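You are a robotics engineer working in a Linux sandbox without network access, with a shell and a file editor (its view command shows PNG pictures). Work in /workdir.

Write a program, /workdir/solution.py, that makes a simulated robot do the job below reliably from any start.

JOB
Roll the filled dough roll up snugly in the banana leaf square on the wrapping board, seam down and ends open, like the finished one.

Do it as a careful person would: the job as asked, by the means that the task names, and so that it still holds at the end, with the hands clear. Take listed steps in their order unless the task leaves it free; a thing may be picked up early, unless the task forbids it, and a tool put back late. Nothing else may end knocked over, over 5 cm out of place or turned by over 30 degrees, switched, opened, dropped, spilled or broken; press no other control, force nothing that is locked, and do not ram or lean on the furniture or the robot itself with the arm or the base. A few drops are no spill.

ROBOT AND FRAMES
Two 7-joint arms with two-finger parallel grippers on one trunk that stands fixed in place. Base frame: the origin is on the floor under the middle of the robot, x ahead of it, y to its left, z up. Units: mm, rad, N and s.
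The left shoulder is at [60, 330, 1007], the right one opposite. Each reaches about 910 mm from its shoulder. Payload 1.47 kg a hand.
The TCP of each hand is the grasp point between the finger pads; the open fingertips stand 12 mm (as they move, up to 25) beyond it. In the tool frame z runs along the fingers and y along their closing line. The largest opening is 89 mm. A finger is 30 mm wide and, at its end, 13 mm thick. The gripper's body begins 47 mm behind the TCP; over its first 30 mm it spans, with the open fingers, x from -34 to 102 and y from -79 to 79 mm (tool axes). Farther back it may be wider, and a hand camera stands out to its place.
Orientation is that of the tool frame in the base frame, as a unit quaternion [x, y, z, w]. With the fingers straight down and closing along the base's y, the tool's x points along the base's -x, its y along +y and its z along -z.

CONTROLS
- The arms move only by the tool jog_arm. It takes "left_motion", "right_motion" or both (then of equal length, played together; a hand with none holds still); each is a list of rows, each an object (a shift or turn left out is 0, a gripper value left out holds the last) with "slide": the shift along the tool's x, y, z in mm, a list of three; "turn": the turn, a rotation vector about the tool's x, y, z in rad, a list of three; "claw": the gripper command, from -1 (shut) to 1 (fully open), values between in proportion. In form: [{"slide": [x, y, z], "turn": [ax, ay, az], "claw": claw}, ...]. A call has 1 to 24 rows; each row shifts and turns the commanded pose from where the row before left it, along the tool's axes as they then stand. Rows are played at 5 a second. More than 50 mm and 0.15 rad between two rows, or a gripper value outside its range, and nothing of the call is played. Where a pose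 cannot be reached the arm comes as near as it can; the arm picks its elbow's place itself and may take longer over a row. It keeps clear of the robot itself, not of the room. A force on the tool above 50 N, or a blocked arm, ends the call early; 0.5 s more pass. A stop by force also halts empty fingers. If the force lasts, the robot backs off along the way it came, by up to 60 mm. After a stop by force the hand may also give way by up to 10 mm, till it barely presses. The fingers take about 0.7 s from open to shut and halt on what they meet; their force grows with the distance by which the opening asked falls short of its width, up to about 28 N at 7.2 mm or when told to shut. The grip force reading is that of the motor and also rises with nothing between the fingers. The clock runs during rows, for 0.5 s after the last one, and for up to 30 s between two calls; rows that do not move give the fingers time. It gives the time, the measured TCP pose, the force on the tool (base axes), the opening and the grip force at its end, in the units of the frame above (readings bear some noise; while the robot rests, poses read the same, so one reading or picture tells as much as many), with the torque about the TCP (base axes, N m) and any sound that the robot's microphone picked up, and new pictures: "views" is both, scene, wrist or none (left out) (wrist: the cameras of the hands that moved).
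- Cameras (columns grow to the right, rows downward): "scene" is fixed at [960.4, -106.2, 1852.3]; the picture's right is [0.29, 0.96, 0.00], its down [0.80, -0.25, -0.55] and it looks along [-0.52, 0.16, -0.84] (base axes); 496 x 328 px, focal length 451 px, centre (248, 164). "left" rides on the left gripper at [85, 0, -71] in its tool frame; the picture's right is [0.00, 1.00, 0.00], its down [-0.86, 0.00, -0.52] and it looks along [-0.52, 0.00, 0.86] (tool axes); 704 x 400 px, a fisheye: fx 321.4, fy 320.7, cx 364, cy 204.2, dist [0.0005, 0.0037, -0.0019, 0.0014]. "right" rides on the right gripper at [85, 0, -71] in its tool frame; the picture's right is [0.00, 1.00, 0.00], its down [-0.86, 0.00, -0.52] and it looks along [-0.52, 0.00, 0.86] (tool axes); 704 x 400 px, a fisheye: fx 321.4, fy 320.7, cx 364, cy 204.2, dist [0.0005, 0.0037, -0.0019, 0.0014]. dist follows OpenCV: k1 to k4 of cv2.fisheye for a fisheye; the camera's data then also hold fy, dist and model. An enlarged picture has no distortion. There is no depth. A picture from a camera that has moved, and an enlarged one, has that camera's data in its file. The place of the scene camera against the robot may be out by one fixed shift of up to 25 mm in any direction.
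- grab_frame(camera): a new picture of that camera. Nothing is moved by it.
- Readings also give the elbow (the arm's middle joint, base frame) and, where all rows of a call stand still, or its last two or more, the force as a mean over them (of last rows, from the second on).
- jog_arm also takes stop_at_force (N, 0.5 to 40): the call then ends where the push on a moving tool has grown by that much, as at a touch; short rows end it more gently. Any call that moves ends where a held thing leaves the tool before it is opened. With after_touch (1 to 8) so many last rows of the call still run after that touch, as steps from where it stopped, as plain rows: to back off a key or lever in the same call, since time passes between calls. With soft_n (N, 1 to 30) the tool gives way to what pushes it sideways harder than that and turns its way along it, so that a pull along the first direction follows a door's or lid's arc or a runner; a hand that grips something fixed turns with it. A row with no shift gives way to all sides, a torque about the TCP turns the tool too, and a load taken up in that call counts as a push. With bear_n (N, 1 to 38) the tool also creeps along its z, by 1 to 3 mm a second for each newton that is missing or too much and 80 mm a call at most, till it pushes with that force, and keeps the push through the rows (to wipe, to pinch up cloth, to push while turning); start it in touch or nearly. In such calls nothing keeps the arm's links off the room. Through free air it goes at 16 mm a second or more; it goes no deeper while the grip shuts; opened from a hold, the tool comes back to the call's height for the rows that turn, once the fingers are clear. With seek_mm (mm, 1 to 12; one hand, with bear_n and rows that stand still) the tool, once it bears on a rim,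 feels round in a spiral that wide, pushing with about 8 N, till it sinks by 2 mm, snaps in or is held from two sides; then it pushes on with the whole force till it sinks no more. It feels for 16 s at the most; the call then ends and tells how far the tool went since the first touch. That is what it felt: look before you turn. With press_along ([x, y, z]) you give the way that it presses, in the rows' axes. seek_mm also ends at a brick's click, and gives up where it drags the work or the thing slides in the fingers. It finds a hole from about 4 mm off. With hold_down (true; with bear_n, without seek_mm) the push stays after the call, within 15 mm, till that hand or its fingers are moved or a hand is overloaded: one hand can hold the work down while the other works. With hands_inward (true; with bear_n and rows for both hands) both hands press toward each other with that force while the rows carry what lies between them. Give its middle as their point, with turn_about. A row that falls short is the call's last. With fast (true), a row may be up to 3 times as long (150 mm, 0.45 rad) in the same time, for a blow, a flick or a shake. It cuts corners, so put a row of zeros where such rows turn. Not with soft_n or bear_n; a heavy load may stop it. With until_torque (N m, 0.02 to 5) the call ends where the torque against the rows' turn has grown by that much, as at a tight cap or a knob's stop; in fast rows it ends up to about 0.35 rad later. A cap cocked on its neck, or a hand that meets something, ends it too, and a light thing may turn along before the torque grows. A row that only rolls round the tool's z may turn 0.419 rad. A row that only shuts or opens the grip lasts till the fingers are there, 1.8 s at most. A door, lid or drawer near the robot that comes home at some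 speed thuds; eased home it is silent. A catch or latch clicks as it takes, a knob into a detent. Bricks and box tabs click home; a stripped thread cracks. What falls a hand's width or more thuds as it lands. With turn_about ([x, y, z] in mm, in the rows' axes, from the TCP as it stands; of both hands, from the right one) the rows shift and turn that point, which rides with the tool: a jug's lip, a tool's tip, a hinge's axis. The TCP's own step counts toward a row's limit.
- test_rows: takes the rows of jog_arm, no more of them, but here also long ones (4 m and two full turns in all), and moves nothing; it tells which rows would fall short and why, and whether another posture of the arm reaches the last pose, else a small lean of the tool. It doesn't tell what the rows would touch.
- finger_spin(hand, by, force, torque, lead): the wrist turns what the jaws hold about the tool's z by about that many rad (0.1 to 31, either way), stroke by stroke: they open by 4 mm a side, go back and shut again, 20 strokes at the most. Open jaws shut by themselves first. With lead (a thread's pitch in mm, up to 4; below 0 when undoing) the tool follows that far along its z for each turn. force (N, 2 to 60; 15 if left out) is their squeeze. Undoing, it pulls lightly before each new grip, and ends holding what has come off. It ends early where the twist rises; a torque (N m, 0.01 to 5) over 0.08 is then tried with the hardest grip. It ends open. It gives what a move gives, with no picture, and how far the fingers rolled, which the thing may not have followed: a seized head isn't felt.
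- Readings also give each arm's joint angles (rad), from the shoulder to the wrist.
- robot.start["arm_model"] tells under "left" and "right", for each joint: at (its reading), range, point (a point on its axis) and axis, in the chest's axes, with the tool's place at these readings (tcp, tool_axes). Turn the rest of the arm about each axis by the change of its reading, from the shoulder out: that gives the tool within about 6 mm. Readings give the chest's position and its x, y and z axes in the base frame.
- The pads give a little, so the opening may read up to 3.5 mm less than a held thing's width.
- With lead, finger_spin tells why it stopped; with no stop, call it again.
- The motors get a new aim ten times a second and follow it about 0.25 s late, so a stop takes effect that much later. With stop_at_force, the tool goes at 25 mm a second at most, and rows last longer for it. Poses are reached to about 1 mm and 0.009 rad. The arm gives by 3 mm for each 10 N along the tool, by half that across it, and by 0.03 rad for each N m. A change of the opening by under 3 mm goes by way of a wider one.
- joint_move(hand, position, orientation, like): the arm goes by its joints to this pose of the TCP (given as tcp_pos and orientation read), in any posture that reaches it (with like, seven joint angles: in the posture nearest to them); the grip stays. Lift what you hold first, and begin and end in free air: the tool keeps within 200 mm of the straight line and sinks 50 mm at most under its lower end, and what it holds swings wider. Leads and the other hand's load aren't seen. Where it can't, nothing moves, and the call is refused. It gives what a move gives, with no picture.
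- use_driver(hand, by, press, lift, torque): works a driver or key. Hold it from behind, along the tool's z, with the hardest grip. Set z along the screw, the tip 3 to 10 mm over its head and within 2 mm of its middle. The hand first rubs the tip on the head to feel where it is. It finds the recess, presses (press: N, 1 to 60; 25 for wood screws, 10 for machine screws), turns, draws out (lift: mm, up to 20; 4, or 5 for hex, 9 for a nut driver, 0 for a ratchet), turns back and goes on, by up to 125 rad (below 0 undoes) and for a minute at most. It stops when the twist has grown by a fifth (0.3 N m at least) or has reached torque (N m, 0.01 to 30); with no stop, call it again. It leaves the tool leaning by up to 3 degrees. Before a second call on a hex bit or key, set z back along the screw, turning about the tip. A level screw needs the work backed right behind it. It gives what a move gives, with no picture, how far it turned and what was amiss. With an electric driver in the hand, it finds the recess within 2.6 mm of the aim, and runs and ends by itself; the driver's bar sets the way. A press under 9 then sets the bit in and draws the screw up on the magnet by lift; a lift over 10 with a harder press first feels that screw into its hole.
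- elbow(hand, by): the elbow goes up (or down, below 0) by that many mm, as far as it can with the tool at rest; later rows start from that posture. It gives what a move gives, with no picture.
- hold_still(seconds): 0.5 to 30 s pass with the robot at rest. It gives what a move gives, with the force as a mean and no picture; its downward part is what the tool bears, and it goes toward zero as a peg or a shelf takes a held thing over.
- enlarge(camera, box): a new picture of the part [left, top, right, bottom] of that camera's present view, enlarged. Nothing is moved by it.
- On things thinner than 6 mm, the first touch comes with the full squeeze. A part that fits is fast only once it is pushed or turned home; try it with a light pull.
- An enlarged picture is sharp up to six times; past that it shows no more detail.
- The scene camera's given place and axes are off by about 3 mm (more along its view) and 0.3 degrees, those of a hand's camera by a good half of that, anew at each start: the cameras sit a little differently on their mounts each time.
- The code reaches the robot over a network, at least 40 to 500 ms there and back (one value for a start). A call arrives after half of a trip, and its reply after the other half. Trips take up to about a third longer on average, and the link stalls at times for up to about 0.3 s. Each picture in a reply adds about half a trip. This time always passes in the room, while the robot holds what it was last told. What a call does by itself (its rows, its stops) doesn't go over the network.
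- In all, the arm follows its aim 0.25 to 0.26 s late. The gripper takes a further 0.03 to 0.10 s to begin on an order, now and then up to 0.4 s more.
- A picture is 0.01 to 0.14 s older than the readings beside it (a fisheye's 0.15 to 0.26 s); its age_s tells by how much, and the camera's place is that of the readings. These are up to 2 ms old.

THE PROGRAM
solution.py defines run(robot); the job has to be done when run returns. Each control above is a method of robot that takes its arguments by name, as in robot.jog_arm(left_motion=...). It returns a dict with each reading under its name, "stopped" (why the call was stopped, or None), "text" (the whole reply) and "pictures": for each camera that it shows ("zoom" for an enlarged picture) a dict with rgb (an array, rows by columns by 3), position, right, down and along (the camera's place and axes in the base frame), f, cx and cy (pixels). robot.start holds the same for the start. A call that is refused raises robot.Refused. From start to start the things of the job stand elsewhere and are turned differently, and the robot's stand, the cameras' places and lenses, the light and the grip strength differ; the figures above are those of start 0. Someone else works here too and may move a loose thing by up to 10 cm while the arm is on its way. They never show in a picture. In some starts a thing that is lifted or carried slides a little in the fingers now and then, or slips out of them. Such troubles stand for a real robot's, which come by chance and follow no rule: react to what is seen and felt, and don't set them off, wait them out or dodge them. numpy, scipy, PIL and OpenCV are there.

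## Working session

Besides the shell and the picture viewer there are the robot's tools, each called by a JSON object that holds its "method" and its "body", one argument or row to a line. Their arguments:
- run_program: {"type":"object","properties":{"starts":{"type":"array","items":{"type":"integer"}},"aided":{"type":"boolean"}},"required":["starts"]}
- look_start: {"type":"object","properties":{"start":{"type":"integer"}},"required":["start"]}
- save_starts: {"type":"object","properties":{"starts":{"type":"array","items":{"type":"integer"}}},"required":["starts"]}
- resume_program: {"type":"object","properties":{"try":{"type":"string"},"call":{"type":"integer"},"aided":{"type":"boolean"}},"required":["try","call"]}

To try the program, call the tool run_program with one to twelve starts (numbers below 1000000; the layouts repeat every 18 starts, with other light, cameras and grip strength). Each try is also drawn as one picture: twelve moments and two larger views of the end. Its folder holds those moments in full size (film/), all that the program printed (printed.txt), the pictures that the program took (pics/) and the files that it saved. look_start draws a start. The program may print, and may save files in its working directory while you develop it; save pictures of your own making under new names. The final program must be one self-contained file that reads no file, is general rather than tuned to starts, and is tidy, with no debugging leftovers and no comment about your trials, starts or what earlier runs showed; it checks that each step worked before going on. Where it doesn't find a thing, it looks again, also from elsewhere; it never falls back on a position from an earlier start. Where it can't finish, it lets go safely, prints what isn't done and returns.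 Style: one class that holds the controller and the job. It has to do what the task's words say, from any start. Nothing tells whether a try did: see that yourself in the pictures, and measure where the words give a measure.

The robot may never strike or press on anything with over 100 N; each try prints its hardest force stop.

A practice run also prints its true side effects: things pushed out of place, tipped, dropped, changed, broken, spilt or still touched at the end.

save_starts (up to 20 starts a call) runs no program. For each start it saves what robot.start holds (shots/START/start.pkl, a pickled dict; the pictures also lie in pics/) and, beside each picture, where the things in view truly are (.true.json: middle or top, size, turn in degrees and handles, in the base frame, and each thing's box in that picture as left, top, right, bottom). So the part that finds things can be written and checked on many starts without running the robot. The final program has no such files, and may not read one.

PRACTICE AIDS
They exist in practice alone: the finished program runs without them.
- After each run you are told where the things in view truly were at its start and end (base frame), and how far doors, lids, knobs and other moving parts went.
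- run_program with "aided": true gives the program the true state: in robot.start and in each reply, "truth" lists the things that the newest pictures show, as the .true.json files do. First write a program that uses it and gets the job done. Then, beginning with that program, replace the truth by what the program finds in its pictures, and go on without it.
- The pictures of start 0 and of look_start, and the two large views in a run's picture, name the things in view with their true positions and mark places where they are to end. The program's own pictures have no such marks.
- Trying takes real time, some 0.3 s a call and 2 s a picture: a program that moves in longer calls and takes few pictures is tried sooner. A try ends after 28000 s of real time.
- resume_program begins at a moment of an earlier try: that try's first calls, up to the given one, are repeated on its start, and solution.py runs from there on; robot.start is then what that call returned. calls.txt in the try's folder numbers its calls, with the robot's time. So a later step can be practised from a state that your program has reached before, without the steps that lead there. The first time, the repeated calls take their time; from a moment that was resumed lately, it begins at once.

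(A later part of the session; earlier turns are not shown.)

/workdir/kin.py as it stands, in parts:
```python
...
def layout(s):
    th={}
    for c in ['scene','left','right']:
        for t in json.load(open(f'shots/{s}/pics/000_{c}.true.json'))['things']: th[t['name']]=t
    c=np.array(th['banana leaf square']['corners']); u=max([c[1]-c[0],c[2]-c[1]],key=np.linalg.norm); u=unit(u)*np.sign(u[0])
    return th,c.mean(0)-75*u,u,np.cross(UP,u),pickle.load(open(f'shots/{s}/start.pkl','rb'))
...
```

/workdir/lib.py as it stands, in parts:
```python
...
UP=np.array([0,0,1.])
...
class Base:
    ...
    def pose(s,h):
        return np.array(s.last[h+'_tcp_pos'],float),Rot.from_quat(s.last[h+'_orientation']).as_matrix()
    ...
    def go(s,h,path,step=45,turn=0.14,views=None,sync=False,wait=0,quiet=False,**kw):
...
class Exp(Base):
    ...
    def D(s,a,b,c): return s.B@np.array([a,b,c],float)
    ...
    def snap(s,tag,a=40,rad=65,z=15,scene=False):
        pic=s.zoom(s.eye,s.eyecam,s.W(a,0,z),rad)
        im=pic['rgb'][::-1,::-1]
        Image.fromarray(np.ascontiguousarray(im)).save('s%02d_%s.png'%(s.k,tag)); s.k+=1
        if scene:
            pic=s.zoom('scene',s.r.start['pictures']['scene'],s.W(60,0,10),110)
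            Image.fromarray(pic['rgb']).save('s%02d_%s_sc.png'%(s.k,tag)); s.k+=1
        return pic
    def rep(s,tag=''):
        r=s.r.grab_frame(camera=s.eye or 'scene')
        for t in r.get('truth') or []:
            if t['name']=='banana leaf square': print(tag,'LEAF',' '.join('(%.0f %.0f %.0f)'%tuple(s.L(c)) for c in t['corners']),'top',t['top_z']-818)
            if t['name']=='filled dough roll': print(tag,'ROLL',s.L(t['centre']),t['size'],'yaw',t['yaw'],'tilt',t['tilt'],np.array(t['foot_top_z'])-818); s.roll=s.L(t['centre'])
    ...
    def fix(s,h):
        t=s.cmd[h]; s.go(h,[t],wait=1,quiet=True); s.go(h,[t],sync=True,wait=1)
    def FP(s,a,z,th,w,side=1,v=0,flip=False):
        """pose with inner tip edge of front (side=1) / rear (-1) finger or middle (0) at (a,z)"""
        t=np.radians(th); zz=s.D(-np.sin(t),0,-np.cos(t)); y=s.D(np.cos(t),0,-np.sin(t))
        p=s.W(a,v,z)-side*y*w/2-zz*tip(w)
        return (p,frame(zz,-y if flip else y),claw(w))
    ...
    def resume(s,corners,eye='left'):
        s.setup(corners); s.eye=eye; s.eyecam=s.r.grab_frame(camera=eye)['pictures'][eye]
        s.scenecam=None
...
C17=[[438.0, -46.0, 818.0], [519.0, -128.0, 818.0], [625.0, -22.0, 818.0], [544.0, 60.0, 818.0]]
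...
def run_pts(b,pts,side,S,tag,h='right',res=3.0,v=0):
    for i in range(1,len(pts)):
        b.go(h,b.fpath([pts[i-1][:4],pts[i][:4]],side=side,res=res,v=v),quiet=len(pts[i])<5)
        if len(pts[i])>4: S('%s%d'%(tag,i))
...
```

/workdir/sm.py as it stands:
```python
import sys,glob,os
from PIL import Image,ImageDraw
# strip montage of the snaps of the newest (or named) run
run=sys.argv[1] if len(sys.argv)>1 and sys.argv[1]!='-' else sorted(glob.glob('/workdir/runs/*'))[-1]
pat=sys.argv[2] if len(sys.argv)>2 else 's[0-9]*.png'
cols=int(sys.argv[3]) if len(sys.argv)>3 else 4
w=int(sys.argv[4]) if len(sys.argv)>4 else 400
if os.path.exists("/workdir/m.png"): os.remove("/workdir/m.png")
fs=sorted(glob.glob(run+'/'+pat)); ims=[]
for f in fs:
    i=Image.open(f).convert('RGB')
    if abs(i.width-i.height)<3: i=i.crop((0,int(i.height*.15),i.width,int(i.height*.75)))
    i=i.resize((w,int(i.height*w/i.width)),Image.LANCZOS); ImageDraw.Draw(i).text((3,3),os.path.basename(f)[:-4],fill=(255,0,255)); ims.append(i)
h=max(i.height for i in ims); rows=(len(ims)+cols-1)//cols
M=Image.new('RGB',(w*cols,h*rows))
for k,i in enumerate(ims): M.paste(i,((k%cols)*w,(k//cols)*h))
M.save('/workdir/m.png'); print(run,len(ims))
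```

```bash
cd /workdir && head -12 runs/014_start8/printed.txt; python sm.py - 's[0-9]*.png' 3 520
```

```text
 r t 5.6 err [-0.6  0.7  0.1] rot [-0.1 -0.1 -0.3] F [ 0.  -0.1 -0.1] w 59.9 g 0.0
STOP stopped in row 10 (right hand): the force on the tool changed by as mu
touch 0.3924948989628412
 r t 11.2 err [ 0.8 -0.4  0.7] rot [ 0.  -0.1 -0.3] F [-0.3 -0.1  1. ] w 59.9 g 0.1
JM l t 17.9 err [ 0.1 -0.7  0.1] rot [-0.  -0.2  0.1] F [0.5 0.1 0.6] w 88.8 g 0.0
[0.314, -0.265, 0.019, 2.492, 1.201, 1.028, 1.1]
 l t 20.1 err [ 0.8  0.1 -1.7] rot [-0.  -0.2 -0.1] F [ 0.3 -0.2  0.6] w 88.8 g 0.0
 LEAF (-11 -61 0) (139 -55 0) (135 60 0) (-14 54 0) top 0.0
 ROLL [ 91.  306.3  -5. ] [72.0, 26.0, 17.0] yaw -176.0 tilt 3 [-14.   5.]
edge -13.701565217391305
 r t 26.6 err [ 0.4 -1.7  2.5] rot [-0.1  0.4  0. ] F [-1.2 -1.2  3.3] w 29.6 g 0.1
 r t 29.1 err [-1.   0.3  0.4] rot [0.1 0.  0.1] F [-2.9 -1.4  3.7] w 29.8 g 0.0
/workdir/runs/014_start8 9
```

View /workdir/m.png

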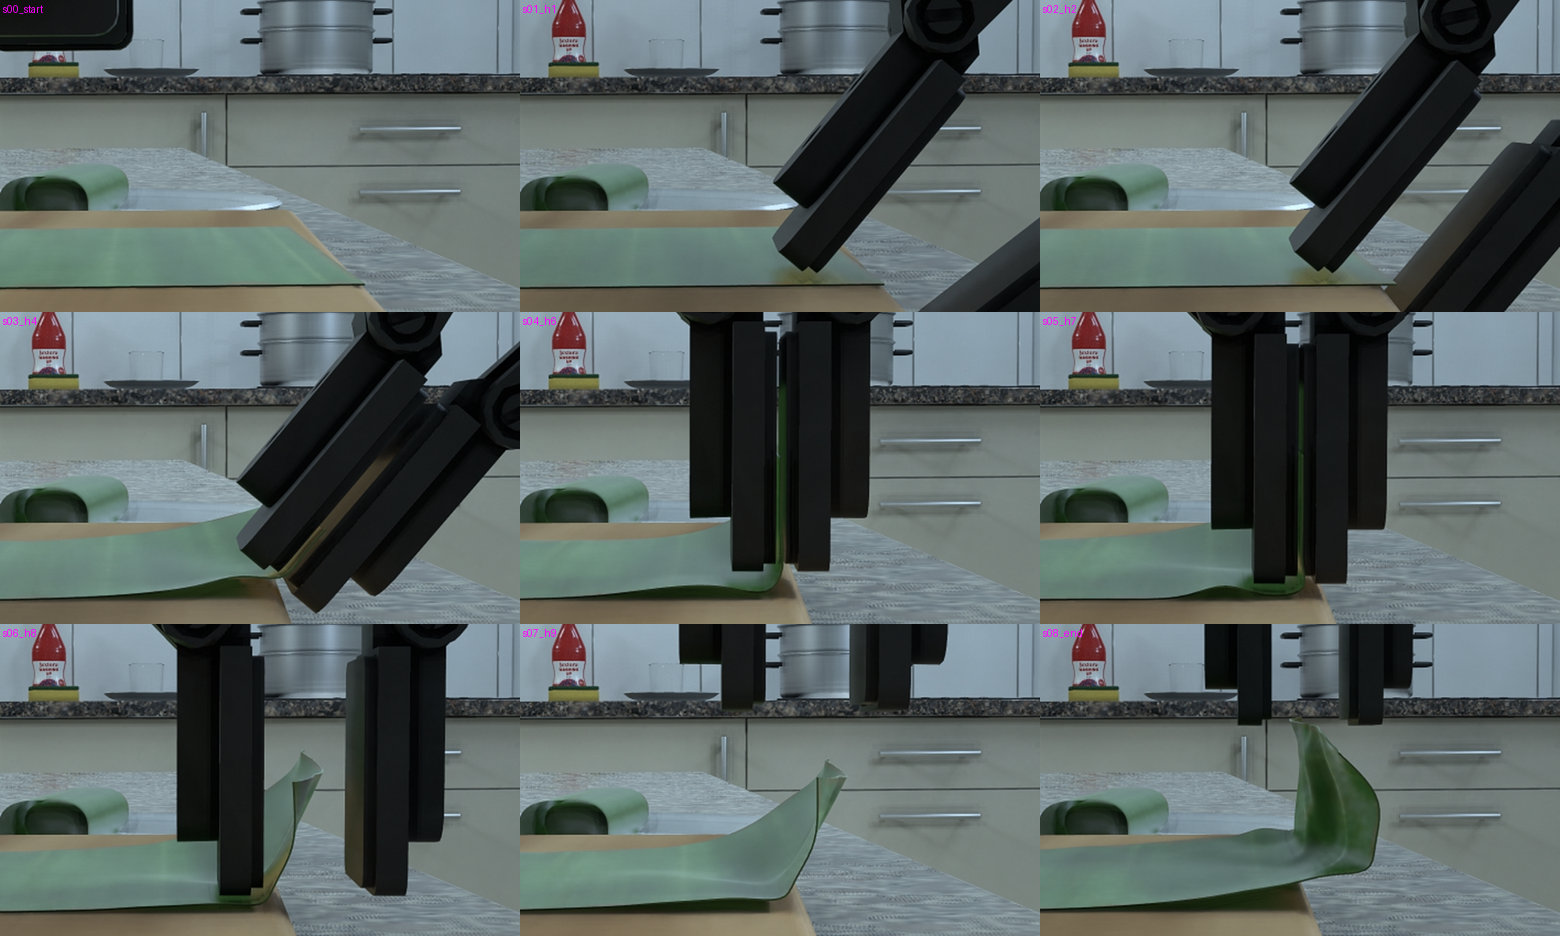

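```bash
cd /workdir && python sm.py runs/007_start17 's[0-9]*.png' 4 390; cat e5.py | head -30; grep -n "FP\|pts" e4.py | head
```

```text
runs/007_start17 14
def run(robot):
    b=Exp(robot); b.resume(C17); h='right'
    S=lambda t:b.snap(t,a=40,rad=55)
    print(b.cur(h,0)); S('start')
    w=24
    pts=[b.cur(h,0,w),(31,11,12,w),(34,15,25,w),(38,17,42,w),(39,14.5,44,w)]
    for i in range(1,len(pts)):
        b.go(h,b.fpath(pts[i-1:i+1],side=0)); S('t%d'%i)
    c=b.cur(h,-1,26.5); print(c)
    pts=[c,(c[0],c[1]-3,35,30),(c[0],c[1]-6,20,38),(c[0]+1,c[1]-7,5,50),(c[0]+8,c[1]-2,0,60),(c[0]+16,c[1],0,60),(c[0]+26,c[1]-1,0,60),(c[0]+36,c[1]-3,0,60),(c[0]+36,c[1]+25,0,60)]
    for i in range(1,len(pts)):
        b.go(h,b.fpath(pts[i-1:i+1],side=-1)); S('u%d'%i)
    b.rep()
23:    b.go(h,[b.FP(-55,40,-35,0),b.FP(-52,-2,-35,0)],step=25); b.fix(h); b.snap('ready',a=10,rad=70)
24:    pts=[(-52,-2,-35,0),(-50,-10,-35,0),(-36,-10,-35,0),(-32,2,-35,0),(-23,15,-30,0),(-10,22,-20,0),(4,24,-10,0),(20,22,0,0),(36,21,0,10),(44.5,20,0,40),(44.5,12,0,40),(44,6,0,40),(43,6,0,28),(42,6,0,24)]
25:    for i in range(1,len(pts)):
26:        b.go(h,b.fpath(pts[i-1:i+1]))
```

View /workdir/m.png

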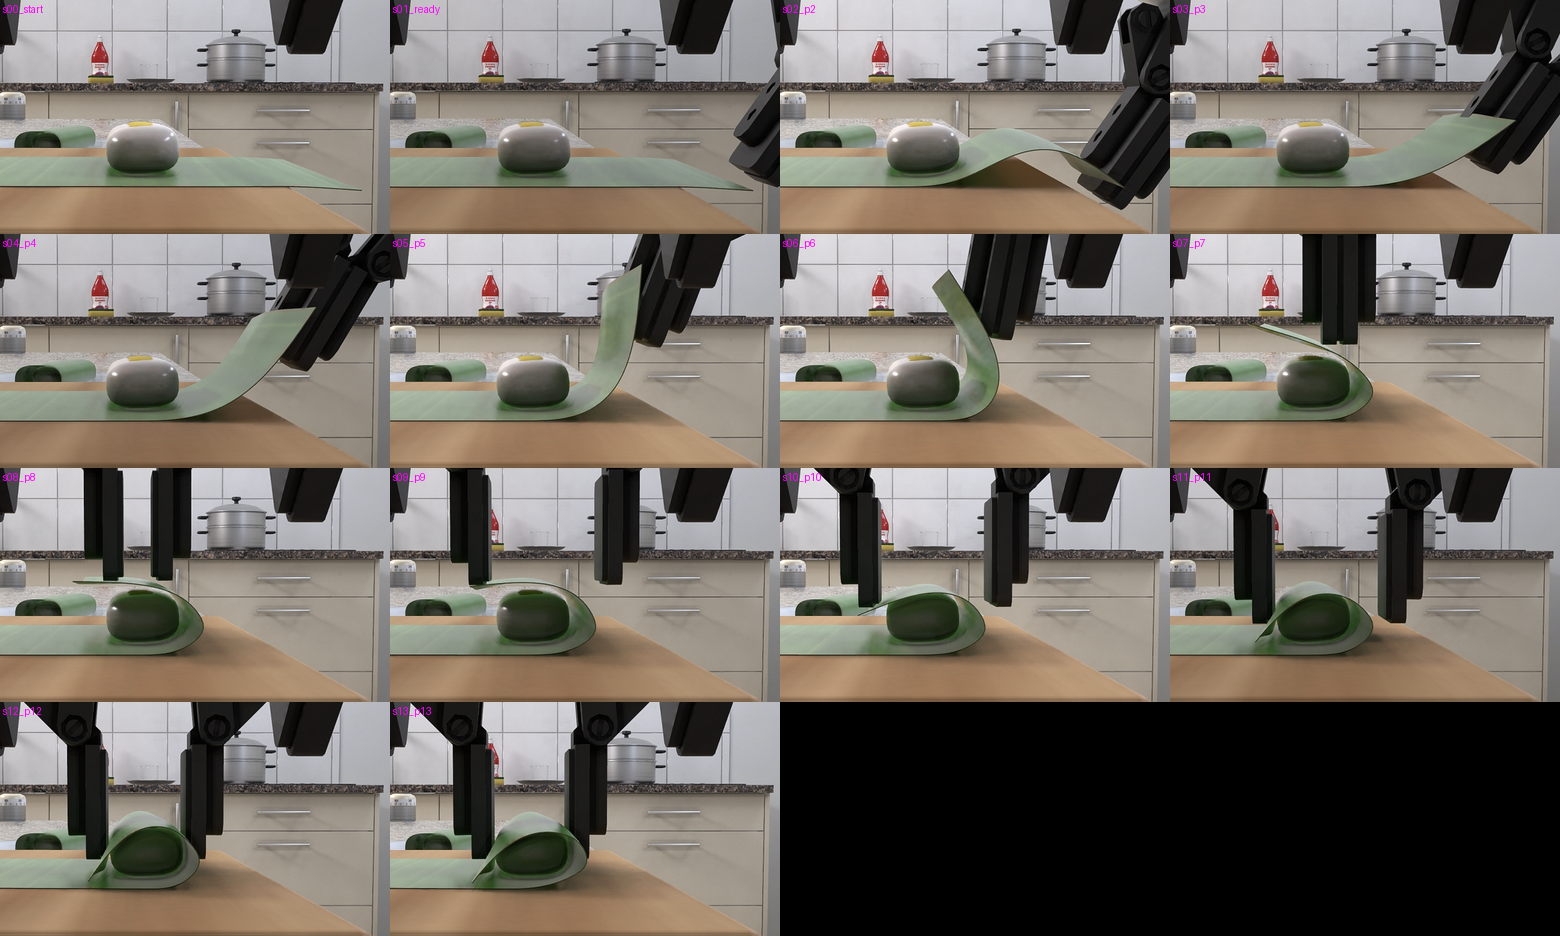

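```bash
cd /workdir && cat >> lib.py <<'EOF'
def CP(b,a,z,th,w,f=0,v=0,flip=False):
    """jaws centred on (a,z), tips f beyond it"""
    t=np.radians(th); return b.FP(a-f*np.sin(t),z-f*np.cos(t),th,w,0,v,flip)
def cpath(b,pts,res=3.0,**k):
    out=[]; pts=[np.array(p,float) for p in pts]
    for p,q in zip(pts,pts[1:]):
        d=q-p; n=max(1,int(np.ceil(max(np.hypot(d[0],d[1])/res,abs(d[2])/(1.5*res),abs(d[3])/(2*res),abs(d[4])/res))))
        out+=[CP(b,*(p+d*(i+1)/n),**k) for i in range(n)]
    return out
def run_c(b,pts,S,tag,h='right',res=3.0,**k):
    for i in range(1,len(pts)):
        b.go(h,cpath(b,[pts[i-1][:5],pts[i][:5]],res=res,**k),quiet=len(pts[i])<6,wait=1 if len(pts[i])>5 else 0)
        if len(pts[i])>5: S('%s%d'%(tag,i))
EOF
cat > e10.py <<'EOF'
def run(robot):
    b=Exp(robot); b.resume(C17); h='right'
    def S(t): b.snap(t,a=30,rad=45); b.rep()
    S('clamp'); c=30
    pts=[(c,9,0,24,4),(c,9,0,30,4,1),(c,9.5,-15,30,2),(c,10,-28,30,-1,1),(c,10,-28,25,-1,1),(c,10.5,-28,21,-1,1),(c,11,-28,17,-1,1),(c+2,14,0,17,-1,1),(c+4,16,30,17,-1,1)]
    run_c(b,pts,S,'q')
EOF
cat lib.py e10.py > solution.py
```

```text
(no output)
```

{"method": "resume_program", "body": {
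  "try": "007_start17",
  "call": 55,
  "aided": true
}}

```text
start 17: the program ran to its end; ended at 95 s after 25 calls; force stops 0; side effects: leaf square is still touched; picture: runs/015_start17/film.png
truly, at the start (base frame, mm): banana leaf square middle [532.0, -34.0, 818.0]; filled dough roll middle [369.0, 200.0, 813.0], turned -43.0 degrees; wrapping board middle [534.0, -32.0, 809.0], turned -45.0 degrees; blue saucer middle [369.0, 200.0, 808.0], turned 137.0 degrees; finished leaf roll middle [710.0, -202.0, 815.0], turned -53.0 degrees; white saucer middle [711.0, -202.0, 808.0], turned 135.0 degrees; starch tub lid middle [622.0, 198.0, 897.0], turned 135.0 degrees; starch tub middle [622.0, 198.0, 850.0], turned 135.0 degrees; steel mixing bowl middle [544.0, 403.0, 845.0], turned 135.0 degrees
truly, at the end (base frame, mm): banana leaf square middle [519.0, -48.0, 825.0]; filled dough roll middle [504.0, -63.0, 827.0], turned -45.0 degrees; wrapping board middle [534.0, -32.0, 809.0], turned -45.0 degrees; blue saucer middle [369.0, 200.0, 808.0], turned 137.0 degrees; finished leaf roll middle [710.0, -202.0, 815.0], turned -53.0 degrees; white saucer middle [711.0, -202.0, 808.0], turned 135.0 degrees; starch tub middle [622.0, 198.0, 850.0], turned 135.0 degrees; starch tub lid middle [622.0, 198.0, 897.0], turned 135.0 degrees; steel mixing bowl middle [544.0, 403.0, 845.0], turned 135.0 degrees; bean tub middle [718.0, 315.0, 850.0], turned 135.0 degrees; bean tub lid middle [718.0, 315.0, 897.0], turned 135.0 degrees
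 LEAF (17 -56 7) (111 -62 0) (118 53 0) (14 59 8) top 22.0
 ROLL [29.4 -1.1  9. ] [72.0, 26.0, 17.0] yaw -45.0 tilt 5 [-1. 19.]
 r t 71.0 err [ 0.2 -0.5  0.3] rot [-0.1  0.1 -0.1] F [ 0.2  0.4 -0.3] w 29.8 g 0.1
 LEAF (15 -56 14) (111 -62 0) (118 53 0) (15 58 9) top 22.0
 ROLL [29.4 -1.1  9. ] [72.0, 26.0, 17.0] yaw -45.0 tilt 5 [-1. 19.]
 r t 74.5 err [ 0.1 -0.3  0.7] rot [0.3 0.1 0.3] F [0.5 0.1 1.6] w 29.8 g 0.0
 LEAF (13 -56 13) (112 -63 0) (121 52 0) (15 60 12) top 27.0
 ROLL [30.8 -1.1  9. ] [72.0, 26.0, 17.0] yaw -45.0 tilt 3 [-1. 18.]
 r t 80.9 err [-0.2 -0.9  0.5] rot [0.2 0.  0.3] F [ 0.3  0.1 -1. ] w 23.6 g 0.1
 LEAF (15 -56 14) (115 -61 0) (121 53 0) (15 58 13) top 29.0
 ROLL [33.6 -1.1  9. ] [72.0, 26.0, 17.0] yaw -44.0 tilt 6 [-1. 19.]
 r t 87.3 err [-0.1 -0.9 -0.2] rot [0.3 0.1 0.3] F [-0.3 -0.3  0.9] w 20.8 g 0.2
 LEAF (17 -56 14) (116 -62 0) (122 53 0) (16 59 14) top 30.0
 ROLL [33.6 -1.1  9. ] [72.0, 26.0, 17.0] yaw -44.0 tilt 8 [-2. 19.]
 r t 89.1 err [-0.3 -1.1  0.3] rot [0.3 0.1 0.3] F [ 0.3 -0.8  0.1] w 16.2 g 0.5
 LEAF (17 -56 16) (116 -62 0) (121 53 0) (18 58 11) top 29.0
 ROLL [35.  -1.1  9. ] [72.0, 26.0, 17.0] yaw -44.0 tilt 11 [-2. 20.]
 r t 91.9 err [-0.9 -0.2  1.2] rot [-0.1 -0.   0.1] F [-0.2  0.4  2.1] w 16.2 g 0.1
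 LEAF (22 -56 19) (116 -62 0) (122 53 0) (22 59 13) top 30.0
 ROLL [37.2 -0.4  9. ] [72.0, 26.0, 17.0] yaw -44.0 tilt 16 [-3. 21.]
 r t 94.7 err [-0.2 -0.6  1.9] rot [-0.2 -0.3  0.3] F [1.5 0.2 4.2] w 16.2 g 0.0
 LEAF (21 -58 8) (111 -63 0) (118 51 0) (21 58 15) top 31.0
 ROLL [35.  -1.1  9. ] [72.0, 26.0, 17.0] yaw -45.0 tilt 21 [-3. 22.]
```

```bash
cd /workdir && python sm.py - 's[0-9]*.png' 3 520; grep -v NOTE runs/015*/printed.txt | cut -c1-150
```

```text
/workdir/runs/015_start17 8
 LEAF (17 -56 7) (111 -62 0) (118 53 0) (14 59 8) top 22.0
 ROLL [29.4 -1.1  9. ] [72.0, 26.0, 17.0] yaw -45.0 tilt 5 [-1. 19.]
 r t 71.0 err [ 0.2 -0.5  0.3] rot [-0.1  0.1 -0.1] F [ 0.2  0.4 -0.3] w 29.8 g 0.1
 LEAF (15 -56 14) (111 -62 0) (118 53 0) (15 58 9) top 22.0
 ROLL [29.4 -1.1  9. ] [72.0, 26.0, 17.0] yaw -45.0 tilt 5 [-1. 19.]
 r t 74.5 err [ 0.1 -0.3  0.7] rot [0.3 0.1 0.3] F [0.5 0.1 1.6] w 29.8 g 0.0
 LEAF (13 -56 13) (112 -63 0) (121 52 0) (15 60 12) top 27.0
 ROLL [30.8 -1.1  9. ] [72.0, 26.0, 17.0] yaw -45.0 tilt 3 [-1. 18.]
 r t 80.9 err [-0.2 -0.9  0.5] rot [0.2 0.  0.3] F [ 0.3  0.1 -1. ] w 23.6 g 0.1
 LEAF (15 -56 14) (115 -61 0) (121 53 0) (15 58 13) top 29.0
 ROLL [33.6 -1.1  9. ] [72.0, 26.0, 17.0] yaw -44.0 tilt 6 [-1. 19.]
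 r t 87.3 err [-0.1 -0.9 -0.2] rot [0.3 0.1 0.3] F [-0.3 -0.3  0.9] w 20.8 g 0.2
 LEAF (17 -56 14) (116 -62 0) (122 53 0) (16 59 14) top 30.0
 ROLL [33.6 -1.1  9. ] [72.0, 26.0, 17.0] yaw -44.0 tilt 8 [-2. 19.]
 r t 89.1 err [-0.3 -1.1  0.3] rot [0.3 0.1 0.3] F [ 0.3 -0.8  0.1] w 16.2 g 0.5
 LEAF (17 -56 16) (116 -62 0) (121 53 0) (18 58 11) top 29.0
 ROLL [35.  -1.1  9. ] [72.0, 26.0, 17.0] yaw -44.0 tilt 11 [-2. 20.]
 r t 91.9 err [-0.9 -0.2  1.2] rot [-0.1 -0.   0.1] F [-0.2  0.4  2.1] w 16.2 g 0.1
 LEAF (22 -56 19) (116 -62 0) (122 53 0) (22 59 13) top 30.0
 ROLL [37.2 -0.4  9. ] [72.0, 26.0, 17.0] yaw -44.0 tilt 16 [-3. 21.]
 r t 94.7 err [-0.2 -0.6  1.9] rot [-0.2 -0.3  0.3] F [1.5 0.2 4.2] w 16.2 g 0.0
 LEAF (21 -58 8) (111 -63 0) (118 51 0) (21 58 15) top 31.0
 ROLL [35.  -1.1  9. ] [72.0, 26.0, 17.0] yaw -45.0 tilt 21 [-3. 22.]
```

View /workdir/m.png

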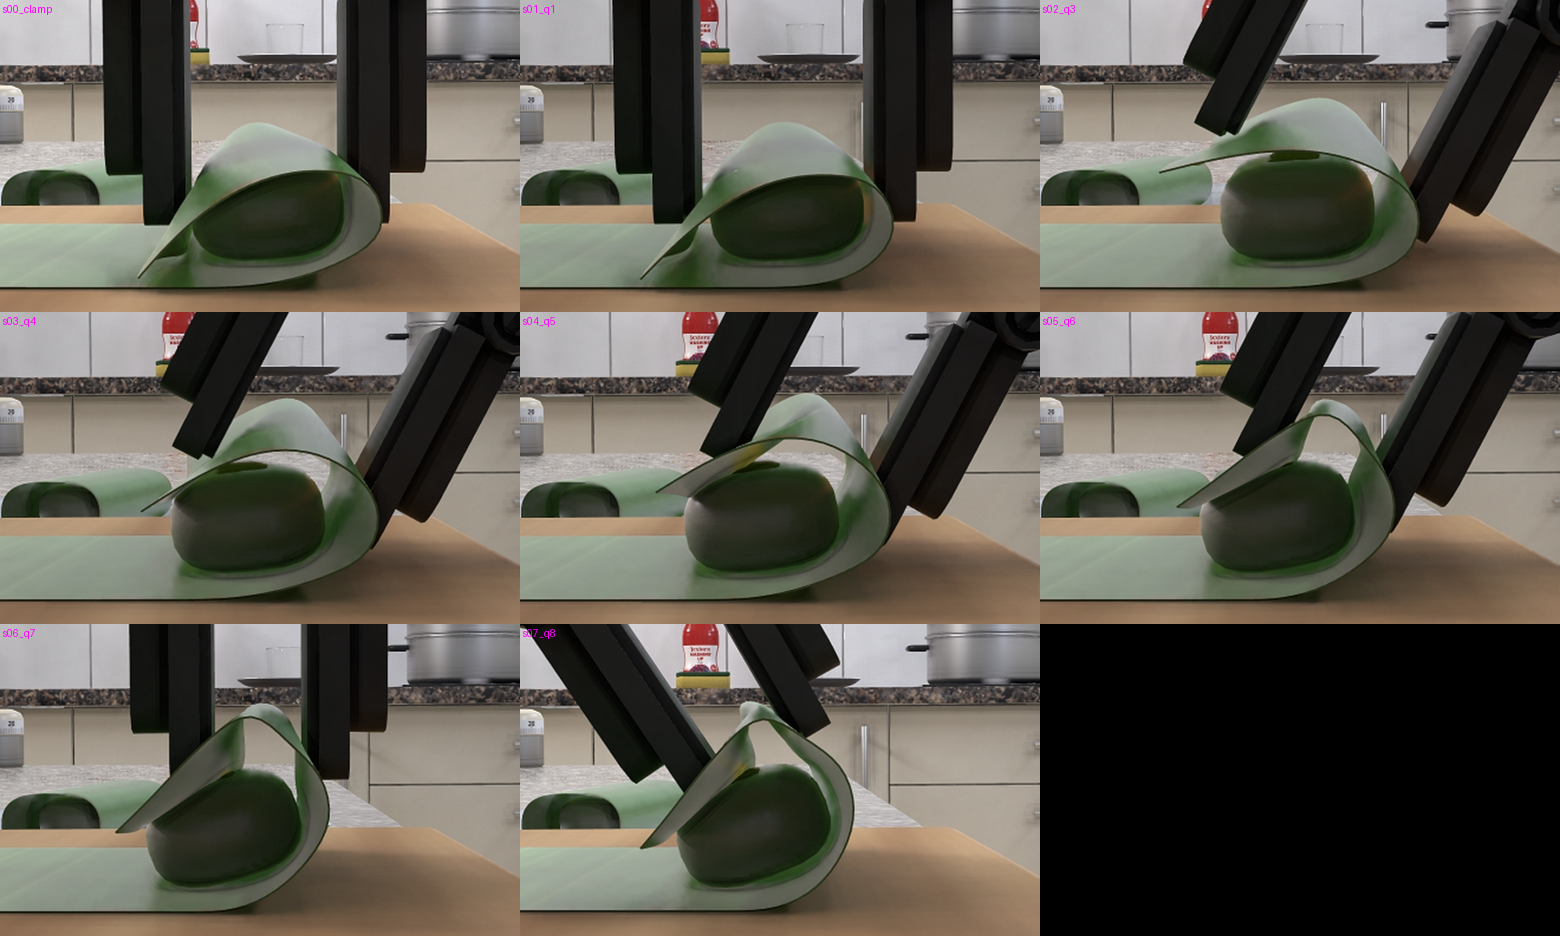

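```bash
cd /workdir && cat kin.py | head -60; ls shots/0 shots/0/pics; cat > strip.py <<'EOF'
import pickle,json,numpy as np,cv2
from PIL import Image,ImageDraw
from kin import *
def proj(cam,P):
    d=np.atleast_2d(np.array(P,float))-np.array(cam['position'])
    x,y,z=d@np.array(cam['right']),d@np.array(cam['down']),d@np.array(cam['along'])
    if cam.get('model')=='fisheye':
        r=np.hypot(x,y)+1e-9; t=np.arctan2(r,z); k=cam['dist']
        td=t*(1+k[0]*t**2+k[1]*t**4+k[2]*t**6+k[3]*t**8)
        return np.stack([cam['cx']+cam['f']*td*x/r,cam['cy']+cam['fy']*td*y/r],-1)
    return np.stack([cam['cx']+cam['f']*x/z,cam['cy']+cam['f']*y/z],-1)
M=Image.new('RGB',(6*260,3*300))
for s in range(18):
    st=pickle.load(open(f'shots/{s}/start.pkl','rb'))
    d=json.load(open(f'shots/{s}/pics/000_scene.true.json')); d=d if isinstance(d,list) else d.get('things',d)
    B=[t for t in d if t['name']=='wrapping board'][0]; Lf=[t for t in d if t['name']=='banana leaf square']
    a=np.radians(B['yaw']+90); u=np.array([np.cos(a),np.sin(a),0]); v=np.array([-u[1],u[0],0]); c=np.array(B['centre'])
    cam=st['pictures']['scene']
    uu,vv=np.meshgrid(np.arange(-200,60,1.),np.arange(150,-150,-1.))
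    P=c+uu[...,None]*u+vv[...,None]*v; P[...,2]=800
    q=proj(cam,P.reshape(-1,3)).reshape(300,260,2).astype(np.float32)
    im=Image.fromarray(cv2.remap(cam['rgb'],q[...,0],q[...,1],cv2.INTER_CUBIC)); D=ImageDraw.Draw(im)
    for k in (0,25,50): D.line([(105-k,0),(105-k,20)],fill=(255,0,255)); D.line([(105-k,280),(105-k,300)],fill=(255,0,255))
    D.text((2,2),str(s),fill=(255,0,0))
    M.paste(im,((s%6)*260,(s//6)*300))
    print(s,B['centre'],B['yaw'],np.round([(np.array(Lf[0]['centre'])-c)@u,(np.array(Lf[0]['centre'])-c)@v],1) if Lf else None, np.round(c@u))
M.save('m.png')
EOF
python strip.py
```

```text
import numpy as np, pickle, json
from scipy.spatial.transform import Rotation as Rot
from lib import frame,unit,UP,tip
def rodr(a,t):
    K=np.array([[0,-a[2],a[1]],[a[2],0,-a[0]],[-a[1],a[0],0]]); return np.eye(3)+np.sin(t)*K+(1-np.cos(t))*K@K
class Arm:
    def __init__(s,st,h):
        m=st['arm_model'][h]; s.q0=np.array(m['at']); s.rng=np.array(m['range']); c=np.array(st['chest position'])
        s.pt=np.array(m['point'])+c; s.ax=np.array([unit(a) for a in m['axis']]); s.tcp=np.array(m['tcp'])+c; s.R=np.array(m['tool_axes']).T
    def fk(s,q):
        R=np.eye(3); t=np.zeros(3); P=[];A=[]
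        for i in range(7):
            P.append(R@s.pt[i]+t); A.append(R@s.ax[i]); r=rodr(s.ax[i],q[i]-s.q0[i]); t=R@(s.pt[i]-r@s.pt[i])+t; R=R@r
        return R@s.tcp+t,R@s.R,np.array(P),np.array(A)
    def ik(s,p,R,q=None,n=80):
        q=(s.q0 if q is None else q).copy()
        for _ in range(n):
            x,X,P,A=s.fk(q); e=np.r_[p-x,200*Rot.from_matrix(R@X.T).as_rotvec()]
            if np.linalg.norm(e)<.3: break
            J=np.vstack([np.cross(A,x-P).T,200*A.T]); d=J.T@np.linalg.solve(J@J.T+100*np.eye(6),e)
            q=q+d*min(1,.3/np.abs(d).max()); q[:6]=np.clip(q[:6],s.rng[:6,0],s.rng[:6,1])
        return q,np.linalg.norm(e)
def layout(s):
    th={}
    for c in ['scene','left','right']:
        for t in json.load(open(f'shots/{s}/pics/000_{c}.true.json'))['things']: th[t['name']]=t
    c=np.array(th['banana leaf square']['corners']); u=max([c[1]-c[0],c[2]-c[1]],key=np.linalg.norm); u=unit(u)*np.sign(u[0])
    return th,c.mean(0)-75*u,u,np.cross(UP,u),pickle.load(open(f'shots/{s}/start.pkl','rb'))
if __name__=='__main__':
    for s in range(18):
        th,o,u,v,st=layout(s); out='%2d '%s
        for h in ('right','left'):
            a=Arm(st,h)
            for psi in ((0,) if h=='right' else (0,25)):
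              for uu in (0,50,90):
                ok=[]
                for sg in (1,-1):
                    q=None; last=None
                    for t in ([-30,-25,-20,-15,-10,-5]+list(range(0,65,5)) if sg>0 else range(0,-65,-5)):
                        T=Rot.from_rotvec(v*np.radians(t)).as_matrix()@Rot.from_rotvec(-u*np.radians(psi)).as_matrix()
                        R=T@frame(-UP,u); q,e=a.ik(o+uu*u+UP*10-R[:,2]*25,R,q)
                        if e<1 and q[3]>0.55: last=t
                        elif last is not None: break
                    ok.append(last)
                out+=' %s%d/%d:%s..%s'%(h[0],psi,uu,ok[1],ok[0])
              out+=' |'
        print(out, 'tub',np.round([(np.array(th['starch tub lid']['centre'])-o)@x for x in (u,v)]))
shots/0:
pics
start.pkl

shots/0/pics:
000_left.json
000_left.png
000_left.true.json
000_right.json
000_right.png
000_right.true.json
000_scene.json
000_scene.png
000_scene.true.json
0 [599.0, 23.0, 809.0] -45.0 [-2.8 -0. ] 440.0
1 [648.0, 19.0, 809.0] -41.0 [-2.8  0.2] 439.0
2 [640.0, -138.0, 809.0] -45.0 [-2.8 -0. ] 355.0
3 [664.0, -59.0, 809.0] -44.0 [-2.8  0. ] 419.0
4 [638.0, -59.0, 809.0] -44.0 [-3.5 -0.6] 401.0Traceback (most recent call last):
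  File "/workdir/strip.py", line 16, in <module>
    B=[t for t in d if t['name']=='wrapping board'][0]; Lf=[t for t in d if t['name']=='banana leaf square']
      ~~~~~~~~~~~~~~~~~~~~~~~~~~~~~~~~~~~~~~~~~~~~~^^^
IndexError: list index out of range
```

View /workdir/m.png

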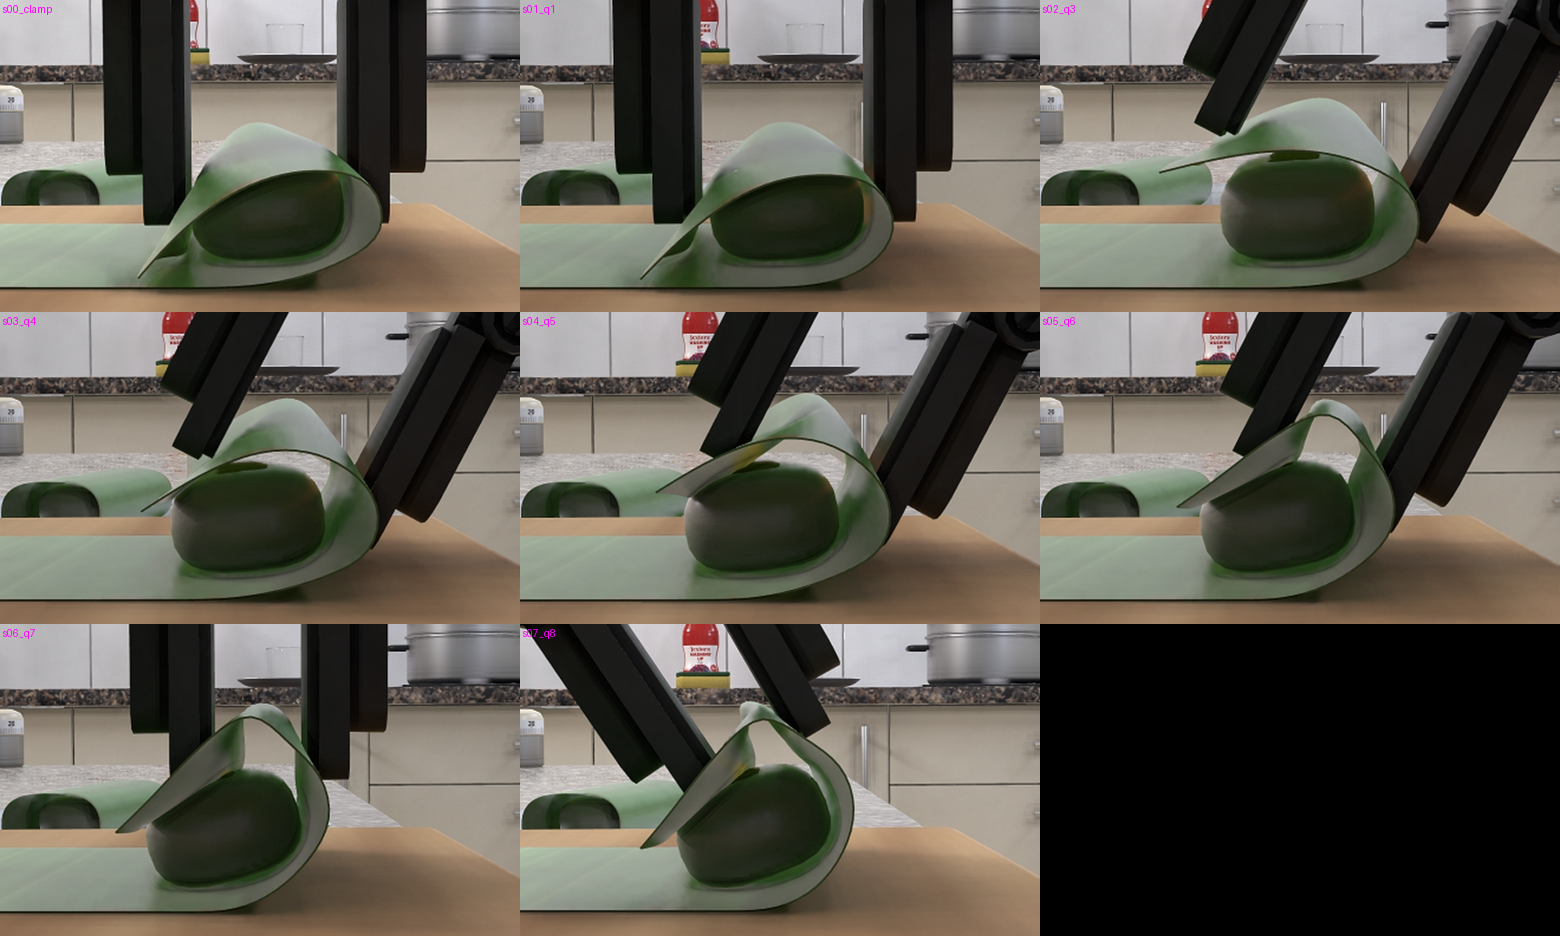

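```bash
cd /workdir && python - <<'EOF'
s=open('strip.py').read()
a=s.index("    d=json.load"); b=s.index("    a=np.radians")
s=s[:a]+"    th=layout(s)[0]; B=th['wrapping board']; Lf=[th['banana leaf square']]\n"+s[b:]
s=s.replace("cam=st['pictures']['scene']","cam=st['pictures']['scene' if s not in (5,) else 'right']")
open('strip.py','w').write(s)
EOF
python strip.py
```

```text
0 [599.0, 23.0, 809.0] -45.0 [-2.8 -0. ] 440.0
1 [648.0, 19.0, 809.0] -41.0 [-2.8  0.2] 439.0
2 [640.0, -138.0, 809.0] -45.0 [-2.8 -0. ] 355.0
3 [664.0, -59.0, 809.0] -44.0 [-2.8  0. ] 419.0
4 [638.0, -59.0, 809.0] -44.0 [-3.5 -0.6] 401.0Traceback (most recent call last):
  File "/workdir/strip.py", line 15, in <module>
    th=layout(s)[0]; B=th['wrapping board']; Lf=[th['banana leaf square']]
                       ~~^^^^^^^^^^^^^^^^^^
KeyError: 'wrapping board'
```

View /workdir/m.png

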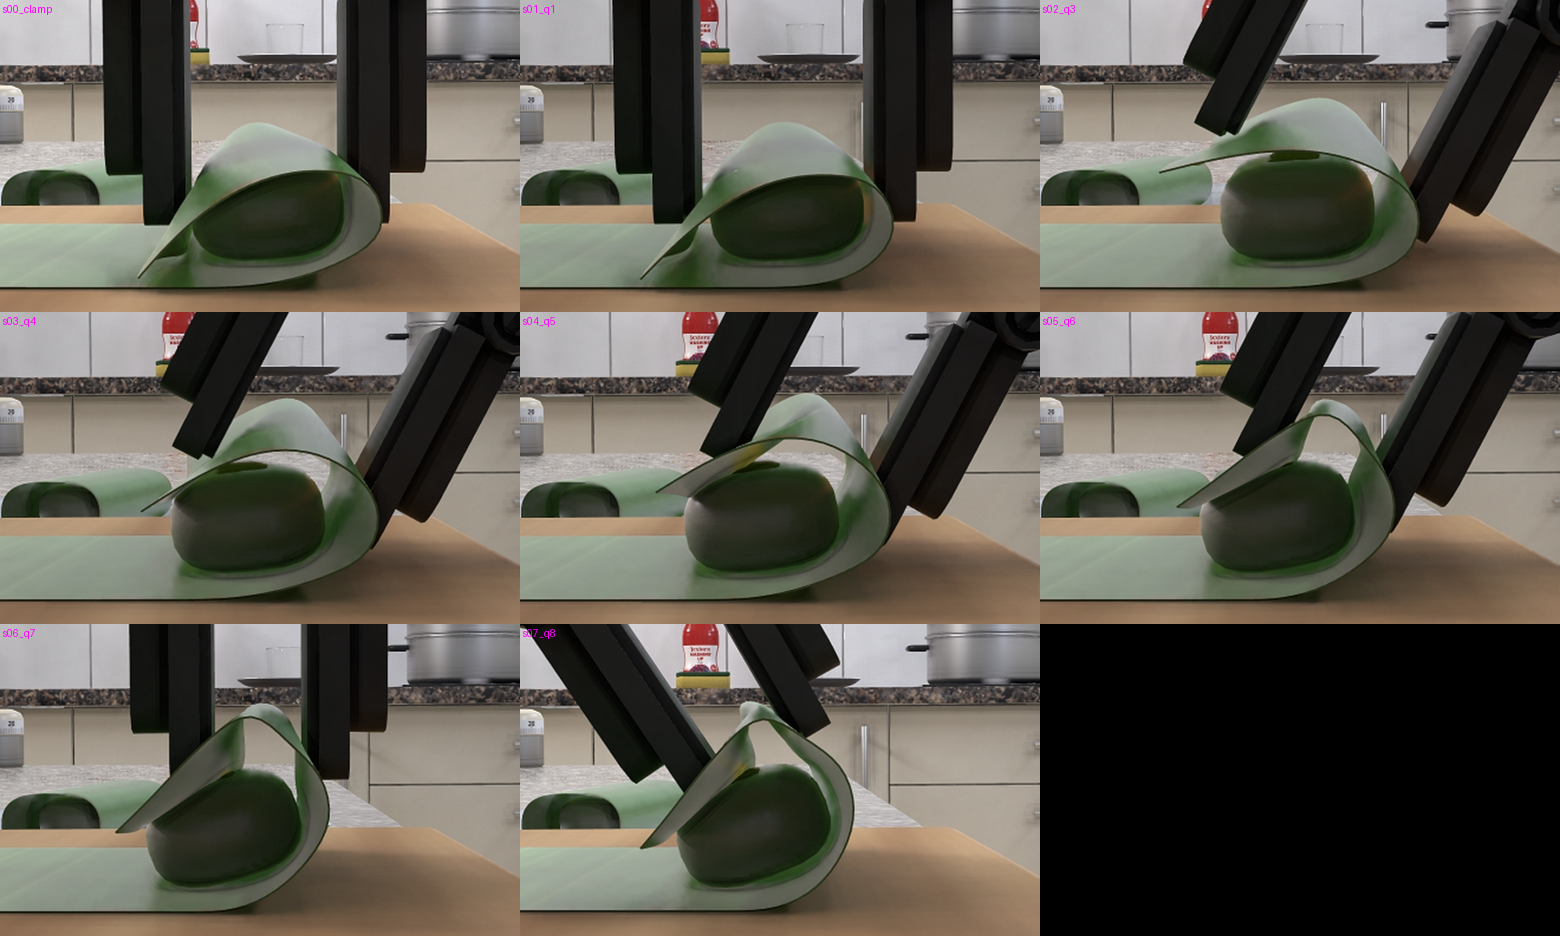

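```bash
cd /workdir && rm -f m.png && python - <<'EOF'
s=open('strip.py').read()
a=s.index("    th=layout"); b=s.index("    cam=st")
s=s[:a]+"    th,o,u,v,_=layout(s); c=o+77.8*u; B=dict(centre=c.round(),yaw=np.degrees(np.arctan2(u[1],u[0])).round()); Lf=None\n"+s[b:]
s=s.replace("'scene' if s not in (5,) else 'right'","'scene'")
open('strip.py','w').write(s)
EOF
python strip.py && ls m.png
```

```text
0 [599.  23. 818.] 46.0 None 436.0
1 [648.  19. 818.] 49.0 None 441.0
2 [ 640. -138.  818.] 45.0 None 357.0
3 [664. -59. 818.] 46.0 None 418.0
4 [638. -59. 818.] 46.0 None 402.0
5 [ 654. -125.  818.] 52.0 None 306.0
6 [630. -72. 818.] 43.0 None 413.0
7 [617. -90. 818.] 48.0 None 344.0
8 [ 447. -142.  818.] -4.0 None 456.0
9 [ 617. -146.  818.] 43.0 None 353.0
10 [ 438. -150.  818.] -16.0 None 462.0
11 [630. -85. 818.] 46.0 None 381.0
12 [592. -62. 818.] 47.0 None 360.0
13 [ 609. -156.  818.] 39.0 None 372.0
14 [668. -32. 818.] 38.0 None 503.0
15 [ 616. -172.  818.] 48.0 None 282.0
16 [569. -63. 818.] 43.0 None 375.0
17 [533. -32. 818.] 45.0 None 355.0
m.png
```

View /workdir/m.png

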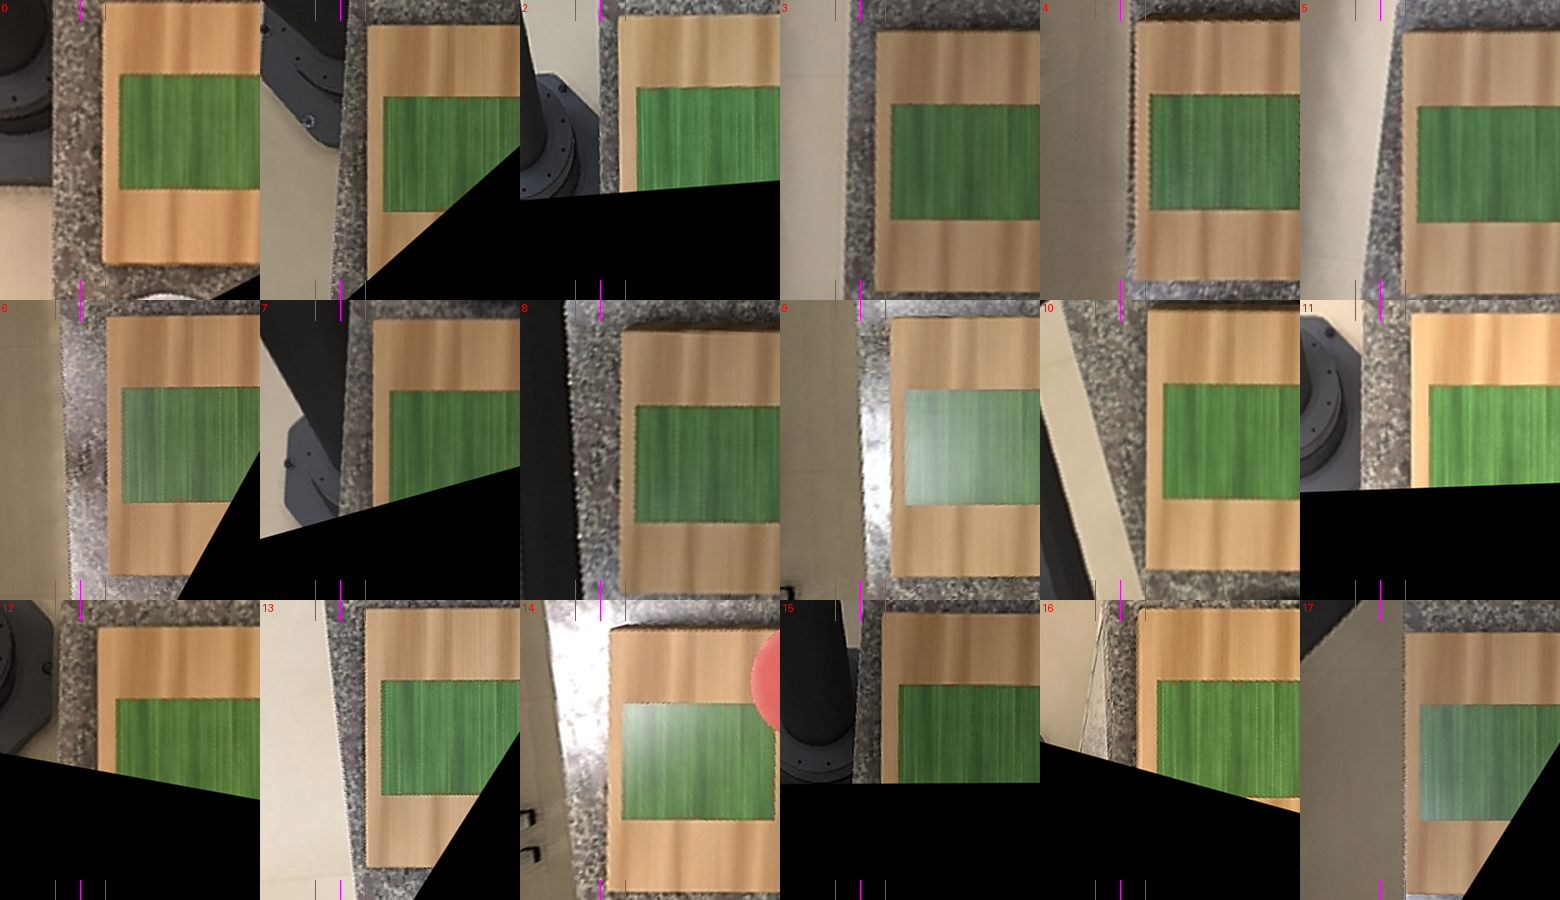

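```bash
cd /workdir && cat >> lib.py <<'EOF'
def shift_eye(b,du):
    p,R=b.cmd['left']; b.go('left',[(p+b.u*du,R)],step=25,wait=2,views='wrist',quiet=True); b.eyecam=b.last['pictures']['left']
def yawpath(pose,deg,centre):
    out=[]
    for k in range(1,7):
        T=Rot.from_rotvec(UP*np.radians(deg*k/6)).as_matrix(); out.append((centre+T@(pose[0]-centre),T@pose[1])+tuple(pose[2:]))
    return out
EOF
cat > e11.py <<'EOF'
def run(robot):
    b=Exp(robot); b.resume(C17); h='right'
    shift_eye(b,-45)
    def S(t): b.snap(t,a=-10,rad=55); b.rep()
    c=-13.2
    run_c(b,[(30,9,0,24,4),(30,10,0,24,4),(c,10,0,24,4),(c,9,0,24,4,1),(c,9,0,45,4),(c+5,70,0,45,4,1)],S,'m',res=4)
    b.go(h,[b.FP(c-70,70,-20,0),b.FP(c-70,10,-50,0),b.FP(c-48,2,-50,0)],step=20); b.fix(h)
    pts=[(c-48,2,-50,0,1),(c-38,16,-55,0,1),(c-26,25,-60,12),(c-12,24,-65,26,1),(c-2,22,-68,26),(c+2,19.5,-68,26,1)]
    run_pts(b,pts,1,S,'w')
EOF
cat lib.py e11.py > solution.py
```

```text
(no output)
```

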